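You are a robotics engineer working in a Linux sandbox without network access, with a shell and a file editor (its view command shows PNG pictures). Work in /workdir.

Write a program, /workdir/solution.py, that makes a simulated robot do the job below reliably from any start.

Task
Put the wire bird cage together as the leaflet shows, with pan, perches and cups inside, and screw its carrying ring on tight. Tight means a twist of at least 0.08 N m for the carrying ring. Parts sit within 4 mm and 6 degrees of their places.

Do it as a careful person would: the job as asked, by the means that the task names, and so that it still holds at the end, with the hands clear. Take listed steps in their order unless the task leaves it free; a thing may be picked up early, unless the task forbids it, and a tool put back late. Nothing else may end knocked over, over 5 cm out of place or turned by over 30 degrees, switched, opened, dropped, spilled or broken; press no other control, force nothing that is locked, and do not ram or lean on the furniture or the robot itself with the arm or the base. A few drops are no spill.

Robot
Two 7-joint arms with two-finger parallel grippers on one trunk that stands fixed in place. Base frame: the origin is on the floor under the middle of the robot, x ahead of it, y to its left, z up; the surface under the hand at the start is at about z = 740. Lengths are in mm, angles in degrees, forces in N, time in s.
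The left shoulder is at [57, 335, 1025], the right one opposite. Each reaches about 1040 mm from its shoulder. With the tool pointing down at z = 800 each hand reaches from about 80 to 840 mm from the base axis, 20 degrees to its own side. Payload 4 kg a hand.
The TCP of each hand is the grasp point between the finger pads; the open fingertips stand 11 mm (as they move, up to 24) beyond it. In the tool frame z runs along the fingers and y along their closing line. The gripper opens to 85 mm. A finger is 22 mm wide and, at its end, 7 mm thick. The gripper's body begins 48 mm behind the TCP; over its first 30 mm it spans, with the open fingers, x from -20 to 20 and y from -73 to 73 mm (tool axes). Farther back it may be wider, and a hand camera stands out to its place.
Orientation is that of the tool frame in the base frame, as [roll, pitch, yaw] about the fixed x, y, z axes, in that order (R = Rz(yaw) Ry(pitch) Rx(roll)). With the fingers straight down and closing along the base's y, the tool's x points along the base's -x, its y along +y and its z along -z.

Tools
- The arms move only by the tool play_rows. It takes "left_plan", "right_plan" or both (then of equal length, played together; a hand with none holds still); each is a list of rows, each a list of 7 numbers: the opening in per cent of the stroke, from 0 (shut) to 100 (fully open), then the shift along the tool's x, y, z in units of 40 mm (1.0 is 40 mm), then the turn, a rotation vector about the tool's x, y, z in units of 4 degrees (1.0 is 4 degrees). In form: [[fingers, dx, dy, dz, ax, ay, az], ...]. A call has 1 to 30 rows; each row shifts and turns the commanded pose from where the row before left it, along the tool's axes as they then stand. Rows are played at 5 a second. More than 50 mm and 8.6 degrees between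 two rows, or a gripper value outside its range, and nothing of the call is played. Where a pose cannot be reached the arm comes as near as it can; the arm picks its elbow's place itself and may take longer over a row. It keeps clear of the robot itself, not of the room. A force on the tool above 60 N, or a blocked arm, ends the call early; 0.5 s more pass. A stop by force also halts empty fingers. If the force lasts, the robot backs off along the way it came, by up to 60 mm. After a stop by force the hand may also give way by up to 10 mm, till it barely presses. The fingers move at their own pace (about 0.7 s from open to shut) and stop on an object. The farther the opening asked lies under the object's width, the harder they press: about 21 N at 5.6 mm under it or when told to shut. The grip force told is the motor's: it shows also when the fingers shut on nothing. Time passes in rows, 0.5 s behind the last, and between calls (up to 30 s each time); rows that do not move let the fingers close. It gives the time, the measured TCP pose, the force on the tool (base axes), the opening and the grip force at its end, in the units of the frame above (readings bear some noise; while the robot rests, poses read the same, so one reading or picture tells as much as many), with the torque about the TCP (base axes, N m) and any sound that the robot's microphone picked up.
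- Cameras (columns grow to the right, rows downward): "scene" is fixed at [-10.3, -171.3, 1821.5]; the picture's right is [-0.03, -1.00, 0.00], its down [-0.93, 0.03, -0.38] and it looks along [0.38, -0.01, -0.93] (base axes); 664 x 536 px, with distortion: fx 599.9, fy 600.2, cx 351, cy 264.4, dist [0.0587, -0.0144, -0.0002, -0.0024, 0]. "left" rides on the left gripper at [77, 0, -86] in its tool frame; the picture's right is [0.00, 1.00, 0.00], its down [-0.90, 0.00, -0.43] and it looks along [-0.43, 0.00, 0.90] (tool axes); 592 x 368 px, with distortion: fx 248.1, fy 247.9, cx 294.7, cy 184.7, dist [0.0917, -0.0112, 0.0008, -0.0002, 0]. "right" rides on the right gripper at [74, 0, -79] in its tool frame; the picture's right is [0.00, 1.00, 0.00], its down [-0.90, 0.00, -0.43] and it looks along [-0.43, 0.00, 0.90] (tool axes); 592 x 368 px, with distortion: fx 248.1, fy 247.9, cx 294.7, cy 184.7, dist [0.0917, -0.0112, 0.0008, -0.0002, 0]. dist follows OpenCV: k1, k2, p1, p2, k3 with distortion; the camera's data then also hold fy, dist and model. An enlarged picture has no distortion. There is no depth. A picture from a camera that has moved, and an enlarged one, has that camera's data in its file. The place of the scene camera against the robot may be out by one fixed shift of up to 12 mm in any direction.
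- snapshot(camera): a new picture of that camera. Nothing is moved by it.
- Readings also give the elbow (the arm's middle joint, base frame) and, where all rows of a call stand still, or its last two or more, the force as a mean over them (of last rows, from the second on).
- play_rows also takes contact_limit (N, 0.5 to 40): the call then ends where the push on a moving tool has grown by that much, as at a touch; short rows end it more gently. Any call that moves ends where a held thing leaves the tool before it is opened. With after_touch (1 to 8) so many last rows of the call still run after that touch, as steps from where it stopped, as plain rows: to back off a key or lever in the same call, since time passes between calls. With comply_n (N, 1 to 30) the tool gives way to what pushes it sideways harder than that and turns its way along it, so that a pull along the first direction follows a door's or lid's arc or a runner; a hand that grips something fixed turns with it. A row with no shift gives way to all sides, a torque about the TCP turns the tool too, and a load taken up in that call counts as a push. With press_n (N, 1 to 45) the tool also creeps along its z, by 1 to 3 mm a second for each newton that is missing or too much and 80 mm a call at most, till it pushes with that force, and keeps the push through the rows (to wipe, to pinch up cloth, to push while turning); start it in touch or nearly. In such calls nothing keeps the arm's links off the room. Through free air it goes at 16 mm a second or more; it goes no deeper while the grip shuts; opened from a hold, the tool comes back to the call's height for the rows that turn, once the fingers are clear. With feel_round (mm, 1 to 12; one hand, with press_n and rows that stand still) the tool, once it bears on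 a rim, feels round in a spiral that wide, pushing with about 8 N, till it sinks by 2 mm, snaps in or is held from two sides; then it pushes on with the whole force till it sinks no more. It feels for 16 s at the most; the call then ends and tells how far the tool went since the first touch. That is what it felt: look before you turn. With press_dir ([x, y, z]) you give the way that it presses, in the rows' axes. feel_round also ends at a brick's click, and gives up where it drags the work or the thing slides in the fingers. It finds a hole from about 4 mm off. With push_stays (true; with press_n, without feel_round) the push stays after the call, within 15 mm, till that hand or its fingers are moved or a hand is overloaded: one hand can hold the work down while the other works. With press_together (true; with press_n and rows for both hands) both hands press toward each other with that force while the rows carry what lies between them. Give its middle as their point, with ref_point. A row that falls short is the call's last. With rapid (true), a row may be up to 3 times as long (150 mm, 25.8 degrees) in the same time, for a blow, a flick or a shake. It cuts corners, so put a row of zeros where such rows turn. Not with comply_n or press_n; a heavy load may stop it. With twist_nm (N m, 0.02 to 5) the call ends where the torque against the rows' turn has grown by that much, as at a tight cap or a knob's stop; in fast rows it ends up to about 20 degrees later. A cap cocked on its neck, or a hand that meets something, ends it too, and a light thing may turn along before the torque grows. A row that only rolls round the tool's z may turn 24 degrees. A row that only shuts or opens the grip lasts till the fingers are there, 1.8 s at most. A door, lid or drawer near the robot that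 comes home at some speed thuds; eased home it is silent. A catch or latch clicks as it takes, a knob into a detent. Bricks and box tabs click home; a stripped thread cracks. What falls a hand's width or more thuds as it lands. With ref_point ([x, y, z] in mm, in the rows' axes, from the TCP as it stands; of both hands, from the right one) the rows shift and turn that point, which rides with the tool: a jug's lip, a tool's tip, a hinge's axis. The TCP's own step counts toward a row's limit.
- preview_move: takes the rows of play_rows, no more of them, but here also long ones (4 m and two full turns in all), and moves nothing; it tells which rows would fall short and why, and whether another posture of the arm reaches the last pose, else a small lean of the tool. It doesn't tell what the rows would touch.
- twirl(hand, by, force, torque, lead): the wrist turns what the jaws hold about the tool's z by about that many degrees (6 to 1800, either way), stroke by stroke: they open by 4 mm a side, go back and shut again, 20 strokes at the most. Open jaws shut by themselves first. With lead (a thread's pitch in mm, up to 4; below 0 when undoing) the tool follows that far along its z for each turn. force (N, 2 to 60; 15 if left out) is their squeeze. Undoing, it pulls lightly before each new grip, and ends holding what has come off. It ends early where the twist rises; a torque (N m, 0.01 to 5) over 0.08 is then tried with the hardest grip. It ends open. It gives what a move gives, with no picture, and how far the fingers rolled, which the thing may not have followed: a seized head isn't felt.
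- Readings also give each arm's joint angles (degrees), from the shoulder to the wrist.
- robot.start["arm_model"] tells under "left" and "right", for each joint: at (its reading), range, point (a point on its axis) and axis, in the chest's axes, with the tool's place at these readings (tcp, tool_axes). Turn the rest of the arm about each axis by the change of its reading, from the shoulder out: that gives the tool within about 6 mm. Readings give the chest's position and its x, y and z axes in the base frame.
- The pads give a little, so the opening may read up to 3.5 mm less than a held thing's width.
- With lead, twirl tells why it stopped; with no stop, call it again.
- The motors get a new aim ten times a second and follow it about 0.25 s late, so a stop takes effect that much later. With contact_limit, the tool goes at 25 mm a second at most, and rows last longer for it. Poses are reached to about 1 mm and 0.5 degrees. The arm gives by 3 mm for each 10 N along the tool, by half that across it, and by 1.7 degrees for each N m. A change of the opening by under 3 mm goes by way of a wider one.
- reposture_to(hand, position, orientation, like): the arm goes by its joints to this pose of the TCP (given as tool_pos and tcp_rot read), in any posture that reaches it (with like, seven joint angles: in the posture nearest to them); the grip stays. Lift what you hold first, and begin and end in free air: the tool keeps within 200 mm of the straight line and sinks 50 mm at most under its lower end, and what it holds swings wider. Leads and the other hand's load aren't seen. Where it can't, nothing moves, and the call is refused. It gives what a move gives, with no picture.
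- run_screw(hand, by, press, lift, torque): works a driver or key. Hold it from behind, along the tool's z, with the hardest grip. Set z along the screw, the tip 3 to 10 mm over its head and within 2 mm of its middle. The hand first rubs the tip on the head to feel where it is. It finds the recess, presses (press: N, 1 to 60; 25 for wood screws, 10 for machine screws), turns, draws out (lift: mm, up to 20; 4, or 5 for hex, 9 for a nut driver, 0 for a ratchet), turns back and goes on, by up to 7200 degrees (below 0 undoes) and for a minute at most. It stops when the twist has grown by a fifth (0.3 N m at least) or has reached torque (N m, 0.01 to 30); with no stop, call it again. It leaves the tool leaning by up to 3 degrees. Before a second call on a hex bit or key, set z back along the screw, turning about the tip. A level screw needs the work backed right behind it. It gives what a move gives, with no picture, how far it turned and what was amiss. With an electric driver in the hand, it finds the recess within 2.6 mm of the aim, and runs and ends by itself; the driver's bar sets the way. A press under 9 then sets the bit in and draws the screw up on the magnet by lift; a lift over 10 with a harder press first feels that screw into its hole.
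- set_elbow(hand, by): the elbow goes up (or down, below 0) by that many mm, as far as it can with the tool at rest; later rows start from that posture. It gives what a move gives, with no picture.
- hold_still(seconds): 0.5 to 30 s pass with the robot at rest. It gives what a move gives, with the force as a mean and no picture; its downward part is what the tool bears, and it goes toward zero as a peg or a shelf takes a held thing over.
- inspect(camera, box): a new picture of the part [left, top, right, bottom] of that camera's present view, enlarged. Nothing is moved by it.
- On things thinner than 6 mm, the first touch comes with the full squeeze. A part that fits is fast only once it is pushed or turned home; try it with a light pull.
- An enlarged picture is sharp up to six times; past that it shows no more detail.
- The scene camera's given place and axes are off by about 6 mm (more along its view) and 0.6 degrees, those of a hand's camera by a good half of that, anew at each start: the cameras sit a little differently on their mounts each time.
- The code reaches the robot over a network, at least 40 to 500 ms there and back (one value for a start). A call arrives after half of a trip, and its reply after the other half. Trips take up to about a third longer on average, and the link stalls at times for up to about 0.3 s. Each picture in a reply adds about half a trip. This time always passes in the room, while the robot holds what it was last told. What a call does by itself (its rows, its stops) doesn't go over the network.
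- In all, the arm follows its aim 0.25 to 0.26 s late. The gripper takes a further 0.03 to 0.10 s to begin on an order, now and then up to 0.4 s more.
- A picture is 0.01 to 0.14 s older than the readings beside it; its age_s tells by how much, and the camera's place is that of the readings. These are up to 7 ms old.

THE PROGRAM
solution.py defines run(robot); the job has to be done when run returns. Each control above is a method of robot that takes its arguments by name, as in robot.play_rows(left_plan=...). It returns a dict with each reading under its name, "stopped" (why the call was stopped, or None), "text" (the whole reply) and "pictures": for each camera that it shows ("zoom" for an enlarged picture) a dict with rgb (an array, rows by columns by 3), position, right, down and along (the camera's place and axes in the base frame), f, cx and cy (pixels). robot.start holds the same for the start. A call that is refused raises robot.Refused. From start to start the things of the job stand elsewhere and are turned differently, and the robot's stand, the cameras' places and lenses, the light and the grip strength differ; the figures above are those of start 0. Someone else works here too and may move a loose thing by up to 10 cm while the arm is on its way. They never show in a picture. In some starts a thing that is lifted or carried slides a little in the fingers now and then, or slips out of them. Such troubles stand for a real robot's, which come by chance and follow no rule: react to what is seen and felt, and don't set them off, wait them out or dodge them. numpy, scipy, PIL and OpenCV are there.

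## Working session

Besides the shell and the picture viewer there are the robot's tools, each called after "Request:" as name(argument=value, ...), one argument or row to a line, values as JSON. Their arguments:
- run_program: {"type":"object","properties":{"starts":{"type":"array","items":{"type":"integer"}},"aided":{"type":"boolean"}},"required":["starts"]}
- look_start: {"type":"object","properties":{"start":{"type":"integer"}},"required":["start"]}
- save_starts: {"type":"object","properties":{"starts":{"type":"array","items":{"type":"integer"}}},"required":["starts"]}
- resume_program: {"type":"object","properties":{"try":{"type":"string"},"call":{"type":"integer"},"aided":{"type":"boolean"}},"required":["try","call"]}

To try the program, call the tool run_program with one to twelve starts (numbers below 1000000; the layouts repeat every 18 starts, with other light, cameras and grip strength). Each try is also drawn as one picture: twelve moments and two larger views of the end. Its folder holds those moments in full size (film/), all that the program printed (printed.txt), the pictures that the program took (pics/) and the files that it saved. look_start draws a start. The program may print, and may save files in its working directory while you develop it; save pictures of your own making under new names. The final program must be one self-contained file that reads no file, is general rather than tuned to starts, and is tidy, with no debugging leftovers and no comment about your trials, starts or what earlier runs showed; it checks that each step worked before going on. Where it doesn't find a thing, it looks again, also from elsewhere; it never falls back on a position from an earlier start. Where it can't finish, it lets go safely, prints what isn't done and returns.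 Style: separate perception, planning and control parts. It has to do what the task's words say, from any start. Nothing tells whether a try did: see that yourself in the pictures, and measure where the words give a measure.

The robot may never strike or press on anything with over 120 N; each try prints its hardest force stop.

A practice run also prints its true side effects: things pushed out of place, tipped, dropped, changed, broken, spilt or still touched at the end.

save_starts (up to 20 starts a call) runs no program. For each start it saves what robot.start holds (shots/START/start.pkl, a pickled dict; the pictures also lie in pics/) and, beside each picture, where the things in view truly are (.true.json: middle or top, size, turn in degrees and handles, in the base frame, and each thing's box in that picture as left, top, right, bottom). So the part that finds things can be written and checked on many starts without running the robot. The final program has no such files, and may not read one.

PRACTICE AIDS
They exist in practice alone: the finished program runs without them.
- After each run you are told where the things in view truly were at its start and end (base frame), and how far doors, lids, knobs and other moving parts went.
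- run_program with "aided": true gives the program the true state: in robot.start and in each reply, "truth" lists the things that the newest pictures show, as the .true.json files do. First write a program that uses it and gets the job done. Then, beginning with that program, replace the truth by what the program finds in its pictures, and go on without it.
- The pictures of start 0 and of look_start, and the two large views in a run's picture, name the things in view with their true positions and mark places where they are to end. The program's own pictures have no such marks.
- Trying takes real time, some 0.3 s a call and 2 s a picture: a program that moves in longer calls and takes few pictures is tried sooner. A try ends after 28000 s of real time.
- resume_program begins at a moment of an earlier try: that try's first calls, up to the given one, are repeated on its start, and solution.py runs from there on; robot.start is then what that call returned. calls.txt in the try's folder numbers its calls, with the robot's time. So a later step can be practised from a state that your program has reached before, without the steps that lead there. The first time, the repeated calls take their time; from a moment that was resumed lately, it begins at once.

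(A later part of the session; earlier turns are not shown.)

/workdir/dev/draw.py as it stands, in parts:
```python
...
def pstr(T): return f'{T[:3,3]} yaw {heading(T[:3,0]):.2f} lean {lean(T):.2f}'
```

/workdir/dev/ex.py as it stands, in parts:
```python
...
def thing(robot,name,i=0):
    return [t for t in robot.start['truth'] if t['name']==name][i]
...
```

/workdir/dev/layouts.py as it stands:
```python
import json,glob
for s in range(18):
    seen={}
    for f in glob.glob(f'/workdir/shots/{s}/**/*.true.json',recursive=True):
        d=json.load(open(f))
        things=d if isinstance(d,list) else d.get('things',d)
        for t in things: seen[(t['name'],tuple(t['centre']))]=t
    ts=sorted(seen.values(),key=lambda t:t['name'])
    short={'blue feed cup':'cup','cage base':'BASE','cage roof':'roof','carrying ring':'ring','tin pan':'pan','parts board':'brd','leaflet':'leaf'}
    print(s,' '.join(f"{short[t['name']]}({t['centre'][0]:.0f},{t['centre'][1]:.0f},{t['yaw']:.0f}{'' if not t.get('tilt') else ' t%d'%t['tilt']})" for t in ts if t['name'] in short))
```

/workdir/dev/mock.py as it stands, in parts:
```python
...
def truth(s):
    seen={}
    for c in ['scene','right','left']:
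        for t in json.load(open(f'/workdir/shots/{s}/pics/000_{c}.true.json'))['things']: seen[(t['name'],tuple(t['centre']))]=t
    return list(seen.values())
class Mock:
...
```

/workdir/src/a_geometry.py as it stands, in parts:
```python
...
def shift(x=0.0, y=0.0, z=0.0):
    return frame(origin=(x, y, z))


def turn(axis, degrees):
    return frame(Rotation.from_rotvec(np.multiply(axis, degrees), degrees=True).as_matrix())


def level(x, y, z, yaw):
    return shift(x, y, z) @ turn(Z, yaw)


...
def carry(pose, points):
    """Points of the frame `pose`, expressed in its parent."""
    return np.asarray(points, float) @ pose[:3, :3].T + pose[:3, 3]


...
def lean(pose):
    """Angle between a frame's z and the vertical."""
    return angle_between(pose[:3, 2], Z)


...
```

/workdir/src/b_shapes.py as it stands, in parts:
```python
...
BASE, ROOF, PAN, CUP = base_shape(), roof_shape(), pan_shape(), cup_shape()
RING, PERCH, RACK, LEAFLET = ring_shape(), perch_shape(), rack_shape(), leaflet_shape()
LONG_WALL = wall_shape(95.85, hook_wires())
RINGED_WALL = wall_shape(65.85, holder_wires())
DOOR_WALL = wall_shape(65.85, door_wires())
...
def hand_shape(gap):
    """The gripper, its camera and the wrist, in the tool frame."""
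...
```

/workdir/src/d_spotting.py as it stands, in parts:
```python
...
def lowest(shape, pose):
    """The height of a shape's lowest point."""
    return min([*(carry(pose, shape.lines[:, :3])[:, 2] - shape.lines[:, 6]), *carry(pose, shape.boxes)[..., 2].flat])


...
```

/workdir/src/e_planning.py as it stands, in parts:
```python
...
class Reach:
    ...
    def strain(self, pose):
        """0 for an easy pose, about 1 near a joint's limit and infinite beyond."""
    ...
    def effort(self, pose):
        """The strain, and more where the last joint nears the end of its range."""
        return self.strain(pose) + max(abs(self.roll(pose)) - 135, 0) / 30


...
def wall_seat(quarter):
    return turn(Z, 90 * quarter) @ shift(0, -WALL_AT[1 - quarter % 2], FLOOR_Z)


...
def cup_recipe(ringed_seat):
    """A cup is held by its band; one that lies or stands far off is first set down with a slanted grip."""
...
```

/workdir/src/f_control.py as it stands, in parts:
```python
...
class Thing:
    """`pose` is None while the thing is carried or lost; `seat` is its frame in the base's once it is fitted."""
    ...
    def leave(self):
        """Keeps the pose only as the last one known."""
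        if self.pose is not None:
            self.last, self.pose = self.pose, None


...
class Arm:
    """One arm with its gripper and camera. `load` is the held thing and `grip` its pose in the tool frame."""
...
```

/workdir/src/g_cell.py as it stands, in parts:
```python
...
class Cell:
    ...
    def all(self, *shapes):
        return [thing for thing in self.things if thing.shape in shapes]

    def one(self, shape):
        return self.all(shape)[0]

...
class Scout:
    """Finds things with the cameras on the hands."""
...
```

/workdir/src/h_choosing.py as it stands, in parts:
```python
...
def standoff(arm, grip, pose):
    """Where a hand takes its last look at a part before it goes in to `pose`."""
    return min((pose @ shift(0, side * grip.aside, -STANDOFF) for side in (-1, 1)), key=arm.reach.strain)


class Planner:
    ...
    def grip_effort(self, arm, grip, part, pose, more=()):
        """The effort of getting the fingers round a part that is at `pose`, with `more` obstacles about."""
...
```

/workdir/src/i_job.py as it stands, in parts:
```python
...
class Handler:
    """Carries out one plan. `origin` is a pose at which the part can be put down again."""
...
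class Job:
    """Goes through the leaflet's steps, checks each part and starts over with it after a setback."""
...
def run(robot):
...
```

```bash
cd /workdir && cat src/i_job.py; cat dev/xcommon.py dev/mock.py dev/t3.py dev/x3.py
```

```text
# ----------------------------------------------------------------------------
# Control: taking parts and setting them into the cage
# ----------------------------------------------------------------------------

TIGHT = 0.2     # N m, well over the twist that is asked for


class Handler:
    """Carries out one plan. `origin` is a pose at which the part can be put down again."""

    def __init__(self, cell, plan, origin):
        self.cell, self.plan, self.origin, self.setbacks = cell, plan, origin, 0
        self.arm, self.part, self.recipe = plan.arm, plan.part, plan.recipe

    def pick(self):
        """Takes the part from where it rests, or from the other hand."""
        cell, arm, part, grip = self.cell, self.arm, self.part, self.plan.grip
        part.pose, arm.clear_opening = part.pose @ self.plan.stance, grip.opening
        cell.travel(arm, standoff(arm, grip, part.pose @ grip.pose), grip.opening)
        cell.refine(arm, part)
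        goal = part.pose @ grip.pose
        arm.aim = arm.pose
        arm.play(stride(arm.pose, goal @ shift(z=-POISE), step=25), grip.opening, comply_n=STIFF)
        arm.nudge(goal @ shift(z=-POISE), [(0, 0, 15)], min(1.5, (grip.opening - grip.width) / 6))
        if arm.feel(goal[:3, 3] - arm.pose[:3, 3], 4) and apart(arm.pose, goal)[0] > 6:
            raise Lost(part, "cannot be got at")
        if carry(goal, [0, 0, fingertip(grip.width)])[2] < lowest(part.shape, part.pose) + 2 and lean(part.pose) > 45:
            arm.press(2.5, [arm.aim] * 5)
        arm.grasp(part, grip.width)

    def look_at_load(self):
        arm = self.arm
        view = arm.look(carry(arm.held, self.part.shape.corners), 15)
        with contextlib.suppress(Trouble):
            self.cell.find_load(arm, [view], leeway((1.5, 0.7, 1.5, 1, 2, 1), inverse(arm.grip)))

    def offer(self):
        """Holds the part out for the other hand."""
        self.look_at_load()
        self.cell.travel(self.arm, self.plan.stage @ inverse(self.arm.grip))
        self.part.pose = self.arm.held

    def let_go(self):
        arm = self.arm
        arm.release(self.plan.grip.opening)
        arm.slide(-STANDOFF * arm.pose[:3, 2])

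    def put_down(self, pose):
        """Lowers the part till it stands at about that pose, and lets go."""
        arm = self.arm
        self.cell.travel(arm, shift(z=35) @ pose @ inverse(arm.grip))
        self.look_at_load()
        arm.nudge(shift(z=20) @ pose @ inverse(arm.grip), [arm.grip[:3, 3]], 2)
        if not arm.feel(-Z * 32, 2.5):
            raise Trouble(f"the {self.part.name} finds nothing to stand on")
        arm.press(2.5, [arm.aim] * 4)
        self.part.pose = arm.held
        self.let_go()

    def seat_pose(self):
        return self.cell.base.pose @ self.plan.seat

    def height(self):
        """Of the held part over its seat."""
        return self.arm.held[2, 3] - self.seat_pose()[2, 3]

    def line_up(self, height, tolerance):
        goal = shift(z=height) @ self.seat_pose() @ inverse(self.arm.grip)
        self.arm.nudge(goal, carry(self.arm.grip, self.recipe.spots), tolerance)

    def post_watcher(self, unlike=None):
        """Brings the other hand to where it sees the part enter, if it can from well beside the direction `unlike`."""
        arm, place = self.arm, self.seat_pose()
        facing, entry = heading(place[:3, 0]), place @ shift(z=self.recipe.entry + 5)

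        def liking(outward):
            sameness = 0 if unlike is None else max(32 - angle_between(outward, unlike), 0) / 5
            return (abs(wrapped(heading(outward) - facing, 180)) / 45 - 1.2) ** 2 + sameness

        elevations = (22, 28, 35) if self.part.shape is ROOF else (35, 42, 28, 20)
        self.cell.face(arm.other, entry[:3, 3], (350, 320, 390, 430), elevations, liking,
                       [arm.pose, place @ inverse(arm.grip)], carry(entry, self.recipe.spots))

    def measure(self):
        """Looks how the held part and the base lie."""
        cell, arm, shape = self.cell, self.arm, self.part.shape
        part_points, base_points = carry(arm.held, shape.corners), carry(cell.base.pose, BASE.corners)
        if self.recipe.watched:
            part_view = base_view = arm.other.look(np.vstack([part_points, base_points]))
        else:
            part_view, base_view = arm.look(part_points), arm.look(base_points)
        cell.find_load(arm, [part_view], leeway(self.recipe.slack, inverse(arm.grip)))
        cell.find_base([base_view], [(arm.held, shape)])

    def triangulate(self):
        """Measures the part against the base in close views from two sides."""
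        cell, arm, watcher = self.cell, self.arm, self.arm.other
        entry = self.seat_pose() @ shift(z=self.recipe.entry)

        def close_views():
            return [watcher.look([carry(arm.held, spot), carry(entry, spot)], 25) for spot in self.recipe.spots]

        views = close_views()
        with contextlib.suppress(NoWay):
            self.post_watcher(unlike=-(watcher.pose @ watcher.mount)[:3, 2])
            views += close_views()
        cell.find_load(arm, views, leeway((2, 2, 2, 0.6, 0.6, 0.6)))
        cell.find_base(views, [(arm.held, self.part.shape)])

    def lower(self):
        """Takes the lined-up part down to its seat. Returns whether it got there."""
        arm, entry, slides = self.arm, self.recipe.entry, self.part.shape.fittings is not None
        touched = arm.feel(-Z * (self.height() - (entry - 12 if slides else 1)), 3)
        if touched and self.recipe.watched and self.height() > entry - 4:
            say("felt at", to_twist(inverse(self.seat_pose()) @ arm.held))
            arm.press(4, [arm.aim] * 3, feel_round=3)
        if slides:
            if self.height() > entry - 5:
                return False
            arm.slide(-Z * (self.height() - 22))
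            arm.feel(-Z * (self.height() - 2), 6)
        arm.press(4, [arm.aim] * 6)
        if 2.5 <= self.height() < 15:
            self.measure()
        say("landed", to_twist(inverse(self.seat_pose()) @ arm.held), arm.force)
        return self.height() < 2.5

    def set_in(self):
        cell, arm, recipe, part = self.cell, self.arm, self.recipe, self.part
        clear = hover(recipe, self.plan.seat)
        cell.travel(arm, shift(z=clear) @ self.seat_pose() @ inverse(arm.grip))
        if recipe.watched:
            self.post_watcher()
        ready = recipe.entry + 7 if recipe.watched else clear - 12
        for _ in range(3):
            self.measure()
            if recipe.watched:
                if self.height() > clear - 20:
                    self.line_up(clear - 15, 1.2 if part.shape is PAN else 2)
                if part.shape is PAN:
                    arm.feel(Z * (ready - self.height()), 3)
                self.triangulate()
            self.line_up(ready, recipe.play)
            if self.lower():
                break
            say("stuck", to_twist(inverse(self.seat_pose()) @ arm.held))
            arm.slide(Z * (ready - self.height()))
        else:
            raise Trouble(f"the {part.name} does not go in")
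        part.seat, part.pose = self.plan.seat, self.seat_pose()
        arm.release(self.plan.grip.width + (6 if part.shape is CUP else 20))
        arm.slide(Z * max(cell.base.pose[2, 3] + POST_TOP + (60 if recipe.watched else 100) - arm.pose[2, 3], 45))

    def find_roof(self, more=()):
        """Corrects the cage's pose from the view of its roof."""
        arm, roof = self.arm, self.cell.one(ROOF)
        views = [arm.look(carry(roof.pose, ROOF.corners)), *more]
        fit = locate(views, ROOF, roof.pose, resting(roof.pose, 2, 1.5, 0.3, 0.7), [(arm.held, RING)])
        if fit.quality < GOOD_FIT:
            raise Lost(self.cell.base)
        self.cell.set_base(fit.pose @ inverse(roof.seat))

    def on_stud(self):
        offset = (inverse(self.seat_pose()) @ self.arm.held)[:3, 3]
        return self.part.shape is RING and np.hypot(*offset[:2]) < 5 and abs(offset[2]) < self.recipe.entry

    def onto_stud(self):
        """Sets the ring on the roof's stud, turned so that the wrist has a half turn in hand."""
        cell, arm = self.cell, self.arm
        self.plan.seat = min(self.recipe.places[0], key=lambda seat: max(
            abs(arm.reach.roll(cell.base.pose @ seat @ turn(Z, -angle) @ inverse(arm.grip))) for angle in (0, 90, 180)))
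        cell.travel(arm, shift(z=30) @ self.seat_pose() @ inverse(arm.grip))
        view = arm.look(carry(arm.held, RING.corners), 25)
        cell.find_load(arm, [view], leeway(self.recipe.slack, inverse(arm.grip)))
        self.find_roof([view])
        self.line_up(15, self.recipe.play)
        arm.feel(-Z * 14, 3)
        arm.press(5, [arm.aim] * 4)
        if self.height() > self.recipe.entry - 1.5:
            arm.press(4, [arm.aim] * 3, feel_round=2.5)
        if not self.on_stud():
            raise Trouble("the carrying ring does not go onto the stud")

    def turned(self, angles):
        """Tool poses that turn the ring inward by these angles."""
        return [self.arm.aim @ self.arm.grip @ turn(Z, -angle) @ inverse(self.arm.grip) for angle in angles]

    def half_turn(self):
        """Turns the ring on by half a turn, or till it is tight. Returns whether it is."""
        arm, begun = self.arm, heading(self.arm.held[:3, 0])
        for _ in range(12):
            left = 180 - (begun - heading(arm.held[:3, 0]) + 20) % 360 + 20
            if arm.moment[2] >= TIGHT or (left < 8 and arm.moment[2] < TIGHT / 2):
                break
            if arm.moment[2] >= TIGHT / 2 or arm.press(5, self.turned(np.arange(left, 0, -10)[::-1]), twist_nm=0.15):
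                arm.press(5, self.turned((1, 2, 2, 2)))
        say("stroke", round(self.height(), 2), arm.force, arm.moment, arm.gap)
        return arm.moment[2] >= TIGHT

    def screw_on(self):
        arm, ring = self.arm, self.part
        if not self.on_stud():
            self.onto_stud()
        start, strokes = self.height(), 0
        while not self.half_turn():
            strokes += 1
            if strokes > 5 and start - self.height() < 1:
                raise Trouble("the carrying ring does not take the thread")
            ring.pose = arm.held
            arm.release(50)
            if strokes > 24:
                raise Lost(ring, "does not get tight")
            arm.play(self.turned(range(-20, -181, -20)))
            arm.grasp(ring, self.plan.grip.width)
        ring.pose, ring.seat = arm.held, inverse(self.cell.base.pose) @ arm.held
        arm.release(40)
        arm.slide(Z * 70)


# ----------------------------------------------------------------------------
# The job
# ----------------------------------------------------------------------------

MOST_SETBACKS = 9


class Job:
    """Goes through the leaflet's steps, checks each part and starts over with it after a setback."""

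    def __init__(self, robot):
        self.cell = Cell(robot)
        self.scout, self.planner, self.handler = Scout(self.cell), Planner(self.cell), None

    def take(self, tasks):
        for _, part in tasks:
            if part.pose is None:
                self.scout.find(part)
        plan = self.planner.choose(tasks)
        self.handler = handler = Handler(self.cell, plan, plan.part.pose @ plan.stance)
        handler.pick()
        if plan.seat is None or not handler.on_stud():
            plan.arm.slide(Z * 45)

    def hand_over(self):
        giver = self.handler
        giver.offer()
        plan = min(self.planner.seatings(giver.recipe, giver.part, giver.part.pose, [giver.arm.other],
                                         giver.arm.obstacles()[:3]), key=lambda plan: plan.cost)
        if not np.isfinite(plan.cost):
            raise NoWay(f"the other hand cannot take the {plan.part.name}")
        taker = Handler(self.cell, plan, self.planner.stages(aloft=False)[-1])
        taker.pick()
        self.handler = taker
        giver.let_go()

    def deliver(self):
        handler, plan = self.handler, self.handler.plan
        if plan.part.shape is RING and plan.seat is not None:
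            handler.screw_on()
        elif plan.seat is not None:
            handler.set_in()
        elif plan.grip.aloft:
            self.hand_over()
        else:
            handler.put_down(plan.stage)

    def check(self):
        """Makes sure that the part which was just let go sits in its place."""
        cell, handler, part = self.cell, self.handler, self.handler.part
        arm = handler.arm.other if handler.recipe.watched else handler.arm
        corners = carry(part.pose, part.shape.corners)

        def sits(views):
            fit = locate(views, part.shape, part.pose, resting(part.pose, 1.5, 2, 1, 1), cell.obstacles(part))
            offset = fit.pose[:3, 3] - part.pose[:3, 3]
            say("check", part.name, round(fit.quality, 2), to_twist(inverse(part.pose) @ fit.pose))
            return (fit.quality >= FAIR_FIT and np.hypot(*offset[:2]) < 3.8 and abs(offset[2]) < 5
                    and angle_between(fit.pose[:3, 2], part.pose[:3, 2]) < 5)

        views = [] if handler.recipe.watched else [arm.look(corners)]
        if part.shape is not RING:
            views.append(arm.look(np.vstack([corners, carry(cell.base.pose, BASE.corners)])))
            cell.find_base(views[-1:])
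        if not sits(views):
            close, wide = self.scout.study([corners, carry(cell.base.pose, BASE.corners)], 350)
            cell.find_base(wide)
            if not sits(close):
                part.seat = None
                raise Lost(part, "does not sit in its place")
        self.handler = None

    def recover(self):
        """Gets the hands clear. A part that keeps giving trouble is put down, to be taken in another way."""
        cell, handler = self.cell, self.handler
        for arm in sorted(cell.arms, key=lambda arm: arm.load is not None):
            if arm.load is None and arm.gap < arm.clear_opening - 2:
                arm.fingers(arm.clear_opening)
            cell.back_off(arm)
        if handler and handler.arm.load:
            handler.setbacks += 1
            if handler.setbacks > 2:
                self.planner.shun(handler.plan)
                handler.put_down(handler.origin)

    def advance(self, tasks):
        if self.cell.base.pose is None:
            self.scout.find(self.cell.base)
        elif self.handler and self.handler.arm.load:
            self.deliver()
        elif self.handler and self.handler.part.seat is not None:
            self.check()
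        else:
            self.handler = None
            self.take(tasks)

    def persist(self, action, finished):
        """Repeats an action till its aim is reached, recovering from what goes wrong."""
        setbacks, troubled = 0, False
        while not finished():
            try:
                if troubled:
                    troubled = False
                    self.recover()
                action()
            except Trouble as trouble:
                print(f"Setback: {trouble}.")
                setbacks, troubled = setbacks + 1, True
                if setbacks > MOST_SETBACKS:
                    raise
                if self.handler and not self.handler.arm.load and not isinstance(trouble, Lost):
                    self.planner.shun(self.handler.plan)

    def step(self, *recipes):
        def tasks():
            return [(recipe, part) for recipe in recipes for part in self.cell.all(recipe.shape) if part.seat is None]
        self.persist(lambda: self.advance(tasks()), lambda: not tasks() and self.handler is None)

    def assemble(self):
        cell = self.cell
        for arm in cell.arms:
            arm.calibrate()
        self.persist(self.scout.survey, lambda: self.scout.surveyed)
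        self.step(pan_recipe())
        self.step(wall_recipe(LONG_WALL, (0, 2)))
        self.step(wall_recipe(DOOR_WALL, (1, 3)), wall_recipe(RINGED_WALL, (1, 3)))
        self.step(perch_recipe())
        self.step(cup_recipe(cell.one(RINGED_WALL).seat))
        self.step(roof_recipe())
        self.step(ring_recipe())

    def stand_down(self):
        """Puts down what is still held and takes the hands away."""
        for arm in self.cell.arms:
            if arm.load:
                with contextlib.suppress(Trouble):
                    self.cell.back_off(arm)
                    self.handler.put_down(self.handler.origin)
            with contextlib.suppress(Trouble):
                self.cell.back_off(arm)
                self.cell.park(arm)


def run(robot):
    job = Job(robot)
    try:
        job.assemble()
    except Trouble as trouble:
        left = [thing.name for thing in job.cell.things if thing.seat is None and thing.shape not in (BASE, RACK, LEAFLET)]
        print(f"Giving up because {trouble}. Not fitted: {', '.join(left) or 'nothing, but the last check is open'}.")
    job.stand_down()
SHAPES = {"cage base": BASE, "tin pan": PAN, "cage roof": ROOF, "long cage wall": LONG_WALL, "ringed cage wall": RINGED_WALL,
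          "cage door wall": DOOR_WALL, "wooden perch": PERCH, "blue feed cup": CUP, "carrying ring": RING}
def from_truth(truth):
    out = []
    for t in truth:
        n = t["name"]; c = t["centre"]
        if n == "parts board":
            if t["size"][2] > 20: out.append(Thing("rack", RACK, level(c[0], c[1], 740, t["yaw"])))
            continue
        if n == "leaflet": out.append(Thing(n, LEAFLET, level(c[0], c[1], 740, t["yaw"]))); continue
        sh = SHAPES[n]; R = level(*c, t["yaw"])
        if "wall" in n: R = R @ turn(X, -t["tilt"] if t["tilt"] < 45 else 90)
        if n == "wooden perch": R = R @ turn(X, 90)
        out.append(Thing(n, sh, R @ shift(*-sh.middle)))
    return out
def seed(cell, truth):
    for t in from_truth(truth):
        next(x for x in cell.all(t.shape) if x.pose is None).pose = t.pose
# ideal robot for testing the planning alone
from lib import *
import copy
SHAPE_NAMES={}; _count={'call':0}
VERB=False
def log(*a):
    if VERB: print(*a)
say=log
class Spy: pass
exec(open('/workdir/dev/xcommon.py').read())
def truth(s):
    seen={}
    for c in ['scene','right','left']:
        for t in json.load(open(f'/workdir/shots/{s}/pics/000_{c}.true.json'))['things']: seen[(t['name'],tuple(t['centre']))]=t
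    return list(seen.values())
class Mock:
    class Refused(Exception): pass
    def __init__(s,n):
        s.start=pickle.load(open(f'/workdir/shots/{n}/start.pkl','rb')); s.d={k:v for k,v in s.start.items() if k.startswith(('left','right'))}
        s.T={h:frame(Rotation.from_euler('xyz',s.d[h+'_tcp_rot'],degrees=True).as_matrix(),s.d[h+'_tool_pos']) for h in('left','right')}
        ch=frame(np.array(s.start['chest axes']).T,s.start['chest position']); s.R={h:Reach(s.start['arm_model'][h],ch) for h in s.T}
        s.width=0; s.t=0; s.calls=0; s.worst=0
    def play_rows(s,left_plan=None,right_plan=None,**k):
        h='left' if left_plan else 'right'; rows=left_plan or right_plan; s.calls+=1
        for r in rows:
            s.T[h]=s.T[h]@from_twist(np.array(r[1:])*[40,40,40,4,4,4]); s.t+=.2
            assert np.linalg.norm(r[1:4])*40<=50 and np.linalg.norm(r[4:])*4<=(8.6 if abs(r[4])+abs(r[5])>1e-6 else 24),r
        s.t+=.6
        if 'press_n' in k: s.T[h]=shift(z=-1)@s.T[h]
        s.d[h+'_tool_pos']=s.T[h][:3,3]; s.d[h+'_tcp_rot']=Rotation.from_matrix(s.T[h][:3,:3]).as_euler('xyz',degrees=True)
        s.d[h+'_elbow']=s.R[h].joints(s.T[h])[0];  s.d[h+"_joint angles"]=[0]*6+[s.R[h].roll(s.T[h])]; s.d[h+'_finger_gap']=rows[-1][0]*.85 if rows[-1][0]>0 else s.width
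        return dict(s.d,stopped=None,text='')
    def inspect(s,camera,box):
        s.t+=.3; s.calls+=1
        return dict(pictures={'zoom':dict(rgb=np.zeros((368,592,3),np.uint8),f=248,cx=296,cy=184)})
def locate(views,shape,guess,play,others=()): return Fit(guess,1.0)
import mock; from mock import *
G=vars(mock); import lib; lib.locate=locate; lib.say=lib.log=log
for n in map(int,sys.argv[1:]) if len(sys.argv)>1 else range(18):
    t0=time.time(); r=Mock(n); cell=Cell(r); seed(cell,truth(n)); job=Job(cell); out=[]
    for t in cell.things:
        if t.shape is CUP and lean(t.pose)>10: t.pose=level(*t.pose[:2,3],740,0)
    for recipes in ([PAN_RECIPE], [LONG_RECIPE], [DOOR_RECIPE, RINGED_RECIPE], [PERCH_RECIPE], "cup", [ROOF_RECIPE]):
        if recipes == "cup": recipes = [cup_recipe(get(cell, RINGED_WALL)[0].seat)]
        while tasks := [(rec, t) for rec in recipes for t in get(cell, rec.shape) if t.seat is None]:
            recipe, part = tasks[0]
            try:
                p=job.choose(tasks); recipe, part = p.recipe, p.part; r.width=recipe.width; tag=f'{p.arm.side[0]}{180-lean(p.grip) if recipe.watched else 0:.0f}/{p.cost:.1f}'
                job.fit(p); out.append(part.name.split()[-2][:4]+':'+tag)
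            except Trouble as e:
                out.append(f'[{part.name}: {e}]'); part.seat=job.free_places(recipe)[0][0]; cell.set_base(cell.base.pose)
                for a in cell.arms: a.load=None
    print(n,' '.join(out),f't={r.t:.0f} calls={r.calls} cpu={time.time()-t0:.0f}',flush=True)
def run(robot):
    robot = Spy(robot)
    cell = Cell(robot); seed(cell, robot.start["truth"]); say("cal", [a.calibrate() for a in cell.arms])
    job = Job(cell)
    for recipes in ([PAN_RECIPE], [LONG_RECIPE], [DOOR_RECIPE, RINGED_RECIPE], [PERCH_RECIPE], "cup", [ROOF_RECIPE]):
        if recipes == "cup": recipes = [cup_recipe(get(cell, RINGED_WALL)[0].seat)]
        while tasks := [(rec, t) for rec in recipes for t in get(cell, rec.shape) if t.seat is None and t.pose is not None]:
            try:
                plan = job.choose(tasks)
                job.fit(plan); say("done", plan.part.name, _count["call"], robot.last["time_s"])
            except Trouble as e:
                say("TROUBLE", e)
                if any(a.load is not None for a in cell.arms) or cell.base.pose is None: return
                if plan.part.seat is None: plan.part.pose = None
    job.screw_on(get(cell, RING)[0], get(cell, ROOF)[0]); say("end", robot.last["time_s"])
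```

```bash
cd /workdir && cat dev/lib.py dev/lg.sh dev/all3.sh dev/draw.py; ls -la --time-style=full-iso runs/ | tail -32; ls runs/023_start18; python3 dev/layouts.py | head -40
```

```text
import sys,pickle,glob,time,os,json
for f in sorted(glob.glob('/workdir/src/[a-z]_*.py')): exec(compile(open(f).read(),f,'exec'))
exec(open('/workdir/dev/draw.py').read())
def sheet(ims,cols=3,out='a',scale=1):
    H=max(i.shape[0] for i in ims);W=max(i.shape[1] for i in ims)
    ims=[cv2.copyMakeBorder(i,0,H-i.shape[0],0,W-i.shape[1],0) for i in ims]
    while len(ims)%cols: ims.append(np.zeros_like(ims[0]))
    im=np.vstack([np.hstack(ims[i:i+cols]) for i in range(0,len(ims),cols)])
    if scale!=1: im=cv2.resize(im,None,fx=scale,fy=scale,interpolation=cv2.INTER_AREA)
    cv2.imwrite(f'/workdir/view/{out}.png',im)
NOM=frame(Rotation.from_rotvec([-19.98,-20.0,88.37],degrees=True).as_matrix(),[76.8,0,-86.1])
def oldv(run,pats,cam,mount=NOM):
    out=[]
    for p in pats:
        for f in sorted(glob.glob(f'/workdir/runs/{run}/{p}*.pkl')):
            d=pickle.load(open(f,'rb')); p_,R=d['tool'][cam]; T=frame(R,p_)
            v=View(d,T@mount,[(T,hand_shape(85))]); v.name=os.path.basename(f)[:-4]; v.tool=T; out.append(v)
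    return out
def load_view(run,name):
    d=pickle.load(open(glob.glob(f'/workdir/runs/{run}*/views/{name}.pkl')[0],'rb'))
    v=View(dict(rgb=cv2.imdecode(d['png'],1),f=d['f'],cx=d['cx'],cy=d['cy']),d['pose'],[(p,hand_shape({41:85,0:2}.get(g,g) if run.startswith('015') else g)) for p,g in d['hands']]); v.name=name; v.tool=d['tool']; return v
def load_fit(run,n):
    d=pickle.load(open(glob.glob(f'/workdir/runs/{run}*/fits/{n:03d}.pkl')[0],'rb'))
    d['views']=[load_view(run,v) for v in d['views']]; d['name']=d['shape']; d['shape']=globals()[d['shape']]
    d['others']=[(p,globals()[k]) for p,k in d['others'] if k in globals()]; return d
def fk_points(start,side,J):
    m=start['arm_model'][side]; T=frame(np.array(start['chest axes']).T,start['chest position']); pts=[]
    for a,j,p,ax in zip(m['at'],J,m['point'],m['axis']):
        pts.append(carry(T,p)); T=T@shift(*p)@turn(unit(ax),j-a)@shift(*-np.array(p))
    return pts+[carry(T,m['tcp'])]
#!/bin/bash
# dev/lg.sh RUN [from] [to] : condensed log
f=$(ls /workdir/runs/$1*/log.txt)
grep -v " inspect " $f | sed -E 's/ +(left|right) joints allow a turn[^|]*//; s/play_rows //; s/_plan//; s/, .comply_n.: 30.0/,S/; s/contact_limit/cl/; s/\[.v[0-9]+_(c[0-9]+[lr]).*/\1/' | tr -d "'" | sed -n "${2:-1},${3:-\$}p" | cut -c1-${W:-210}
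cd /workdir/dev; S=${1:-t3.py}
export OMP_NUM_THREADS=1 OPENBLAS_NUM_THREADS=1
(timeout 570 python3 $S 0 1 2 3 4 5 6 7 8 > /tmp/a.txt 2>&1 &  timeout 570 python3 $S 9 10 11 12 13 14 15 16 17 > /tmp/b.txt 2>&1; wait); cat /tmp/a.txt /tmp/b.txt
np.set_printoptions(precision=2,suppress=True,linewidth=170)
def overlay(v,items,sc=1,text=None):
    im=cv2.resize(np.ascontiguousarray(v.rgb[:,:,::-1]),None,fx=sc,fy=sc,interpolation=cv2.INTER_CUBIC)
    for shape,pose in items:
        t=Trace(v,shape,pose)
        for s in (-1,1):
            for u in (t.pixels+s*t.half_width[:,None]*t.across+.5)*sc-.5:
                if 0<=u[0]<im.shape[1]-2 and 0<=u[1]<im.shape[0]-2:
                    a,b=int(u[1]+.5),int(u[0]+.5); im[a:a+1+(sc>1.4),b:b+1+(sc>1.4)]=(0,255,0)
    cv2.putText(im,text or getattr(v,'name',''),(4,14),0,.45,(0,255,255),1)
    return im
def pstr(T): return f'{T[:3,3]} yaw {heading(T[:3,0]):.2f} lean {lean(T):.2f}'
drwxr-xr-x  6 agent agent 4096 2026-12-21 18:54:15.319103333 +0000 009_start16
drwxr-xr-x  4 agent agent 4096 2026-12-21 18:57:25.531113131 +0000 010_start16
drwxr-xr-x  4 agent agent 4096 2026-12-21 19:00:46.059123459 +0000 011_start16
drwxr-xr-x  4 agent agent 4096 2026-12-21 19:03:01.619130441 +0000 012_start16
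drwxr-xr-x  6 agent agent 4096 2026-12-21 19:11:00.523155108 +0000 013_start1
drwxr-xr-x  6 agent agent 4096 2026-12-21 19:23:00.939192214 +0000 014_start12
drwxr-xr-x  6 agent agent 4096 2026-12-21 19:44:42.927259275 +0000 015_start12
drwxr-xr-x  6 agent agent 4096 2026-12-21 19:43:43.927256236 +0000 015_start7
drwxr-xr-x  6 agent agent 4096 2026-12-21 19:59:29.879304959 +0000 016_start7
drwxr-xr-x  4 agent agent 4096 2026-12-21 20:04:42.543321063 +0000 017_start12
drwxr-xr-x  6 agent agent 4096 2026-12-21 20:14:52.483352479 +0000 018_start12
drwxr-xr-x  6 agent agent 4096 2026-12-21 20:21:45.355373744 +0000 019_start1
drwxr-xr-x  6 agent agent 4096 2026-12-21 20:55:28.227477935 +0000 020_start1
drwxr-xr-x  6 agent agent 4096 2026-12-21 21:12:34.243530782 +0000 021_start3
drwxr-xr-x  6 agent agent 4096 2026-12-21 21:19:05.535550936 +0000 022_start20
drwxr-xr-x  6 agent agent 4096 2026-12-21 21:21:41.911558990 +0000 023_start18
drwxr-xr-x  6 agent agent 4096 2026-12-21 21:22:21.591561034 +0000 023_start19
drwxr-xr-x  6 agent agent 4096 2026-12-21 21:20:52.675556454 +0000 023_start21
drwxr-xr-x  6 agent agent 4096 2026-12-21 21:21:45.535559177 +0000 023_start22
drwxr-xr-x  6 agent agent 4096 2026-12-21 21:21:04.899557084 +0000 023_start23
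drwxr-xr-x  6 agent agent 4096 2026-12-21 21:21:05.599557120 +0000 023_start24
drwxr-xr-x  6 agent agent 4096 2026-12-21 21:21:37.963558787 +0000 023_start25
drwxr-xr-x  6 agent agent 4096 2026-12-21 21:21:05.491557114 +0000 023_start26
drwxr-xr-x  6 agent agent 4096 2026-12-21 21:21:38.447558812 +0000 023_start27
drwxr-xr-x  6 agent agent 4096 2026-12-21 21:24:15.563566904 +0000 024_start28
drwxr-xr-x  6 agent agent 4096 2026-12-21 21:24:46.191568482 +0000 024_start29
drwxr-xr-x  6 agent agent 4096 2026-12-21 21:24:14.891566870 +0000 024_start30
drwxr-xr-x  6 agent agent 4096 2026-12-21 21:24:46.607568503 +0000 024_start31
drwxr-xr-x  6 agent agent 4096 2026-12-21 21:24:17.355566996 +0000 024_start32
drwxr-xr-x  6 agent agent 4096 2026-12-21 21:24:16.183566936 +0000 024_start33
drwxr-xr-x  6 agent agent 4096 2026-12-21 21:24:47.959568573 +0000 024_start34
drwxr-xr-x  6 agent agent 4096 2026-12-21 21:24:46.191568482 +0000 024_start35
calls.txt
film
film.png
fits
log.txt
mounts.pkl
pics
printed.txt
solution.py
views
0 cup(301,-643,-180 t66) cup(285,-187,-51) BASE(468,-182,-94) roof(534,-520,-175) leaf(738,-155,-87) brd(431,126,-98) brd(425,-470,-90) pan(327,-435,-90)
1 cup(342,-618,-104) cup(365,-529,-165) BASE(532,-153,-174) roof(550,-395,-90) ring(651,-609,167) leaf(795,-148,-89) brd(467,186,-95) brd(475,-420,-90) pan(377,-385,-90)
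2 cup(292,-159,20) cup(391,-616,124) BASE(449,-84,-91) roof(575,-454,76 t3) ring(306,-546,23) leaf(764,-27,-90) brd(445,257,-88) pan(342,-364,-85)
3 cup(298,-640,13) cup(380,-673,34) BASE(395,-168,-164) roof(567,-619,61 t3) ring(226,-453,-89) leaf(754,-180,-95) brd(430,139,-89) brd(447,-509,-93) pan(351,-469,-93)
4 cup(289,-601,91 t65) cup(601,-697,-79) BASE(543,-194,-175) roof(632,-503,169) ring(388,-723,158) leaf(817,-132,-91) brd(472,102,-99) brd(475,-470,-90) pan(330,-371,91)
5 cup(518,-616,-161) cup(699,-592,70) BASE(579,-27,179) roof(592,-376,-86) ring(545,-548,-105) leaf(823,-43,-87) brd(520,241,-87) brd(519,-406,-86) pan(419,-378,-86)
6 cup(528,-719,165) cup(339,-567,-153) BASE(349,-173,-105) roof(500,-445,-90) ring(374,-673,14) leaf(774,-126,-78) brd(418,123,-91) brd(425,-470,-90) pan(327,-435,-90)
7 cup(380,-574,-91) cup(442,-687,127) BASE(380,-169,-163) roof(524,-440,-90) ring(436,-647,28 t79) leaf(769,-205,-89) brd(439,129,-95) pan(351,-429,-90)
8 cup(245,-566,-23 t66) cup(387,-648,55 t66) BASE(463,-165,169) roof(518,-460,-93) ring(436,-706,39) leaf(770,-184,-95) brd(423,125,-82) brd(442,-481,-93) pan(346,-440,-93)
9 cup(282,-580,-123 t64) cup(348,-680,152) BASE(540,-184,83) roof(552,-459,-91) ring(535,-624,-177) brd(487,117,-95) brd(476,-483,-91) pan(379,-446,-91)
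10 cup(535,-667,1) cup(296,-601,61) BASE(383,-172,101) roof(500,-445,-90) ring(348,-691,-48) leaf(762,-196,-100) brd(431,142,-86) brd(425,-470,-90) pan(327,-435,-90)
11 cup(659,-605,-141) cup(446,-642,-160) BASE(481,-165,32) roof(612,-457,-84) ring(384,-700,-171 t106) brd(527,131,-90) pan(439,-465,-84)
12 cup(372,-513,-8) cup(603,-657,-29) BASE(404,-102,-170) roof(564,-368,-94) ring(503,-654,-136) leaf(824,-85,-98) brd(469,179,-93) brd(488,-387,-94) pan(392,-346,-94)
13 cup(417,-637,153 t65) cup(656,-675,-173) BASE(376,-190,-179) roof(488,-447,-94) ring(293,-521,76) leaf(759,-191,-91) brd(443,118,-92) brd(411,-467,-94) pan(294,-394,86)
14 cup(314,-699,-143) cup(570,-735,10) BASE(369,-164,-23) roof(496,-436,-87) ring(559,-637,-159) leaf(757,-166,-87) brd(433,121,-91) brd(422,-465,-87) pan(322,-435,-87)
15 cup(326,-619,80) cup(292,-112,82) BASE(443,-68,-84) roof(570,-447,153 t4) ring(504,-612,-123) leaf(728,-42,-96) brd(424,238,-91) brd(425,-370,-90) pan(298,-383,-80)
16 cup(264,-584,-107 t64) cup(316,-656,84) BASE(461,-170,-90) roof(519,-426,-89) ring(494,-698,-4) leaf(745,-138,-88) brd(429,133,-95) brd(445,-453,-89) pan(328,-378,-177)
17 cup(623,-664,-63) cup(404,-249,29) BASE(568,-165,-88) roof(600,-445,-90) ring(432,-649,-37) leaf(873,-120,-87) brd(518,123,-88) brd(525,-470,-90) pan(427,-435,-90)
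```

```bash
cd /workdir && cat > dev/xcommon.py <<'PYEOF'
SHAPES = {"cage base": BASE, "tin pan": PAN, "cage roof": ROOF, "long cage wall": LONG_WALL, "ringed cage wall": RINGED_WALL,
          "cage door wall": DOOR_WALL, "wooden perch": PERCH, "blue feed cup": CUP, "carrying ring": RING}
def from_truth(truth):
    out = []
    for t in truth:
        n = t["name"]; c = t["centre"]
        if n == "parts board":
            if t["size"][2] > 20: out.append(Thing("rack", RACK, level(c[0], c[1], 740, t["yaw"])))
            continue
        if n == "leaflet": out.append(Thing(n, LEAFLET, level(c[0], c[1], 740, t["yaw"]))); continue
        sh = SHAPES[n]; R = level(*c, t["yaw"])
        if "wall" in n: R = R @ turn(X, -t["tilt"] if t["tilt"] < 45 else 90)
        if n == "wooden perch": R = R @ turn(X, 90)
        if sh is CUP and t["tilt"] > 20: R = R @ turn(X, t["tilt"])
        if sh is RING and t["tilt"] > 20: R = R @ (turn(X, t["tilt"]) if t["tilt"] > 95 else turn(Y, t["tilt"]))
        pose = R @ shift(*-sh.middle)
        if t["tilt"] > 20 and sh in (CUP, RING): pose = shift(z=740 - lowest(sh, pose)) @ pose
        out.append(Thing(n, sh, pose))
    return out
def seed(cell, truth):
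    for t in from_truth(truth):
        next(x for x in cell.all(t.shape) if x.pose is None).pose = t.pose
PYEOF
cat > dev/t3.py <<'PYEOF'
import mock; from mock import *
import lib, traceback
lib.locate=locate; lib.say=lib.log=log
Arm.calibrate=lambda self: True
def _grasp(self, part, width, _g=Arm.grasp):
    self.robot.width=width; _g(self, part, width)
Arm.grasp=_grasp
def _feel(self, way, force, _f=Arm.feel):
    if force==2.5: _f(self, way*20/32, force); return True
    return _f(self, way, force)
Arm.feel=_feel
def _half(self, _h=Handler.half_turn):
    self.n=getattr(self,'n',0)+1; _h(self); return self.n>2
Handler.half_turn=_half
def _take(self,tasks,_t=Job.take):
    t0=time.time(); _t(self,tasks); p=self.handler.plan
    out.append(f"{p.part.name.split()[0][:4]}:{p.arm.side[0]}{p.recipe.grips.index(p.grip) if p.grip in p.recipe.grips else 'H%d'%p.recipe.holds.index(p.grip)}/{p.cost:.1f}")
Job.take=_take
def _find(self,thing): thing.pose=thing.last; out.append('[find]')
Scout.find=_find
lib.print=lambda *a: out.append('['+' '.join(map(str,a))+']')
for n in map(int,sys.argv[1:]) if len(sys.argv)>1 else range(18):
    t0=time.time(); r=Mock(n); out=[]
    def _survey(self):
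        seed(self.cell,truth(n)); self.surveyed=True
        for t in self.cell.things:
            if t.pose is None: t.pose={LEAFLET:level(800,-150,740,-90),RING:level(420,-720,740,30)}[t.shape]
    Scout.survey=_survey
    try: run(r)
    except Exception: traceback.print_exc()
    print(n,' '.join(out),f't={r.t:.0f} calls={r.calls} cpu={time.time()-t0:.0f}',flush=True)
PYEOF
cd dev && OMP_NUM_THREADS=1 timeout 500 python3 t3.py 1
```

```text
1 pan:r1/1.4 long:l2/0.8 long:l7/1.6 ring:l5/0.8 door:r0/1.5 perc:r0/1.5 perc:r0/1.5 cup:r0/0.1 cup:r0/0.2 roof:r7/0.1 carr:r0/0.2 t=380 calls=233 cpu=37
```

```bash
cd /workdir && bash dev/all3.sh t3.py
```

```text
0 pan:r0/1.5 long:l5/0.6 long:r1/0.8 door:r0/0.4 ring:r4/1.2 perc:r0/1.5 perc:r0/1.5 cup:r0/1.5 cup:rH2/2.7 cup:r0/0.0 roof:r7/0.1 carr:r0/0.1 t=404 calls=248 cpu=56
1 pan:r1/1.4 long:l2/0.8 long:l7/1.6 ring:l5/0.8 door:r0/1.5 perc:r0/1.5 perc:r0/1.5 cup:r0/0.1 cup:r0/0.2 roof:r7/0.1 carr:r0/0.2 t=380 calls=233 cpu=39
/workdir/src/f_control.py:87: UserWarning: Gimbal lock detected. Setting third angle to zero since it is not possible to uniquely determine all angles.
  stopped = self.call("play_rows", **{f"{self.side}_plan": rows[:30]}, **options)["stopped"]
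2 pan:r0/1.5 long:l4/0.4 long:l1/0.9 door:l0/0.4 ring:lH0/2.7 perc:r0/1.4 perc:r0/1.4 cup:r0/0.0 cup:l0/0.4 roof:r0/0.1 carr:r0/0.5 t=418 calls=249 cpu=42
3 pan:r1/1.5 long:l0/0.4 long:r4/1.4 door:r0/0.6 ring:r0/0.7 perc:r0/1.5 perc:r0/1.5 cup:r0/0.1 cup:r0/0.1 roof:r1/0.2 carr:rH5/1.2 carr:r0/0.5 t=404 calls=248 cpu=37
4 pan:r0/1.7 long:l2/1.2 long:r4/1.5 ring:r0/0.7 door:r0/1.2 perc:r0/1.5 perc:r0/1.5 cup:r0/0.2 cup:rH2/1.6 cup:r0/0.0 roof:r3/0.0 carr:r0/0.1 t=426 calls=251 cpu=47
5 pan:r0/1.4 long:l1/0.6 long:l6/1.0 door:l0/0.4 ring:l3/1.8 perc:r0/1.6 perc:r0/2.5 cup:r0/0.8 [Setback: no hand can take the cup to its place.] [Setback: no hand can take the cup to its place.] [Setback: no hand can take the cup to its place.] [Setback: no hand can take the cup to its place.] [Setback: no hand can take the cup to its place.] [Setback: no hand can take the cup to its place.] [Setback: no hand can take the cup to its place.] [Setback: no hand can take the cup to its place.] [Setback: no hand can take the cup to its place.] [Setback: no hand can take the cup to its place.] [Giving up because no hand can take the cup to its place. Not fitted: roof, cup, carrying ring.] t=259 calls=168 cpu=80
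6 pan:r1/1.7 long:l4/0.4 long:r1/1.1 door:l0/0.5 ring:r4/1.0 perc:r0/1.4 perc:r0/2.6 cup:r0/0.0 cup:r0/0.4 roof:r2/0.1 carr:r0/0.1 t=383 calls=236 cpu=40
7 pan:r1/1.7 long:l4/0.4 long:r4/1.5 door:r0/0.5 ring:r0/0.7 perc:r0/1.5 perc:r0/1.5 cup:r0/0.1 cup:r0/0.1 roof:r7/0.1 carr:rH7/2.0 carr:r0/0.1 t=409 calls=248 cpu=48
8 pan:r1/1.5 long:l1/0.7 long:l6/1.1 ring:r4/0.5 door:r0/0.6 perc:r0/1.5 perc:r0/2.7 cup:rH2/1.9 cup:r0/0.0 cup:rH3/2.1 cup:r0/0.0 roof:r4/0.1 carr:r0/0.1 t=450 calls=265 cpu=70
9 pan:r0/1.3 long:l6/0.8 long:r1/1.8 door:r0/0.5 ring:r4/1.2 perc:r0/1.4 perc:r0/1.4 cup:r0/0.0 cup:rH4/3.8 cup:r0/0.1 roof:r7/0.1 carr:r0/0.1 t=429 calls=252 cpu=54
10 pan:r0/1.5 long:l5/0.6 long:l1/0.9 door:l0/0.4 ring:r4/0.9 perc:r0/1.5 perc:l0/1.6 cup:r0/0.0 cup:r0/0.2 roof:r0/0.1 carr:r0/0.1 t=376 calls=233 cpu=37
11 pan:r1/1.3 long:l0/1.0 long:r1/2.9 [Setback: there is no free way for the right hand.] [Setback: there is no free way for the right hand.] [Setback: there is no free way for the right hand.] [Setback: there is no free way for the right hand.] [Setback: there is no free way for the right hand.] [Setback: there is no free way for the right hand.] [Setback: there is no free way for the right hand.] [Setback: there is no free way for the right hand.] [Setback: there is no free way for the right hand.] [Setback: there is no free way for the right hand.] [Giving up because there is no free way for the right hand. Not fitted: door wall, ringed wall, long wall, perch, perch, roof, cup, cup, carrying ring.] t=108 calls=67 cpu=38
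12 pan:r1/1.4 long:l0/0.4 long:l6/1.1 ring:l4/0.6 door:r0/0.8 perc:r0/1.5 perc:r0/1.6 cup:r0/0.1 cup:r0/0.2 roof:r0/0.1 carr:r0/0.1 t=374 calls=232 cpu=36
13 pan:r1/2.3 long:l0/0.5 long:r4/1.3 door:r0/0.6 ring:r0/0.7 perc:r0/1.5 perc:r0/1.5 cup:r0/0.7 cup:rH0/2.0 cup:l0/0.1 roof:r8/0.1 carr:r0/0.8 t=454 calls=256 cpu=56
14 pan:r0/1.5 long:l0/0.6 long:l5/0.9 ring:l4/0.5 door:r0/0.6 perc:r0/1.6 perc:r0/2.1 cup:r0/0.0 cup:r0/0.2 roof:r1/0.1 carr:r0/0.1 t=401 calls=238 cpu=43
15 pan:r0/2.0 long:l4/0.4 long:l1/0.8 door:l0/0.5 ring:l6/1.2 perc:r0/1.4 perc:r0/1.6 cup:r0/0.1 cup:l0/0.3 roof:r2/0.2 carr:r0/0.1 t=397 calls=235 cpu=44
16 pan:r1/2.6 long:l5/0.6 long:r1/0.8 door:r0/0.4 ring:r4/1.2 perc:r0/1.5 perc:r0/1.5 cup:r0/0.1 cup:rH4/3.5 cup:r0/0.0 roof:r1/0.1 carr:r0/0.1 t=417 calls=250 cpu=50
17 pan:r0/1.2 long:l6/0.8 long:l3/2.6 door:r4/0.7 ring:r1/0.8 perc:r0/1.4 perc:r0/1.6 cup:r0/0.2 cup:r0/0.4 roof:r1/0.1 carr:r0/0.1 t=420 calls=239 cpu=43
```

```bash
cd /workdir/dev && cat > t10.py <<'PYEOF'
import sys; sys.argv=sys.argv[:1]+['99'][:0]
import mock; from mock import *
import lib
lib.locate=locate; lib.say=lib.log=log
r=Mock(5); job=Job(r); cell=job.cell; seed(cell,truth(5))
for t in cell.all(PAN,LONG_WALL,DOOR_WALL,RINGED_WALL,PERCH): t.leave()
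cell.one(RINGED_WALL).seat=wall_seat(1)
rec=cup_recipe(wall_seat(1)); cup=[c for c in cell.all(CUP) if c.pose[0,3]>650][0]; print(pstr(cup.pose))
arm=cell.arms[1]; P=job.planner
print(arm.reach.upper,arm.reach.fore,arm.reach.hand,arm.reach.shoulder,arm.reach.most_bend)
for g in rec.grips+rec.holds:
    e=[P.grip_effort(arm,g,cup,cup.pose@s) for s in rec.stances]; e2=[arm.reach.effort(cup.pose@s@g.pose) for s in rec.stances]
    print(round(180-lean(g.pose)),np.min(e),np.argmin(e),np.min(e2))
    k=np.argmin(e2); tool=cup.pose@rec.stances[k]@g.pose
    print('  low',carry(tool,hand_shape(56).skin)[:,2].min()-740, arm.reach.strain(standoff(arm,g,tool)))
PYEOF
python3 t10.py
```

```text
[ 699. -592.  740.] yaw 70.00 lean 0.00
420.78024947270507 314.40627400870983 309.5016316599342 [  59.87 -335.12 1024.7 ] 117.0
0 0.7007614541798666 0 0.5353464783060106
  low 23.057580286844086 0.6778736823009058
45 0.5553878022789362 22 0.0
  low 14.141220474678562 0.0
30 0.3690890683908754 21 0.0
  low 15.951789779810952 0.0
30 0.3690890683908754 2 0.0
  low 15.951789779810952 0.0
45 0.5553878022789362 10 0.0
  low 14.141220474678562 0.0
60 0.7718038768970569 10 0.0
  low 13.002510701793312 0.0
```

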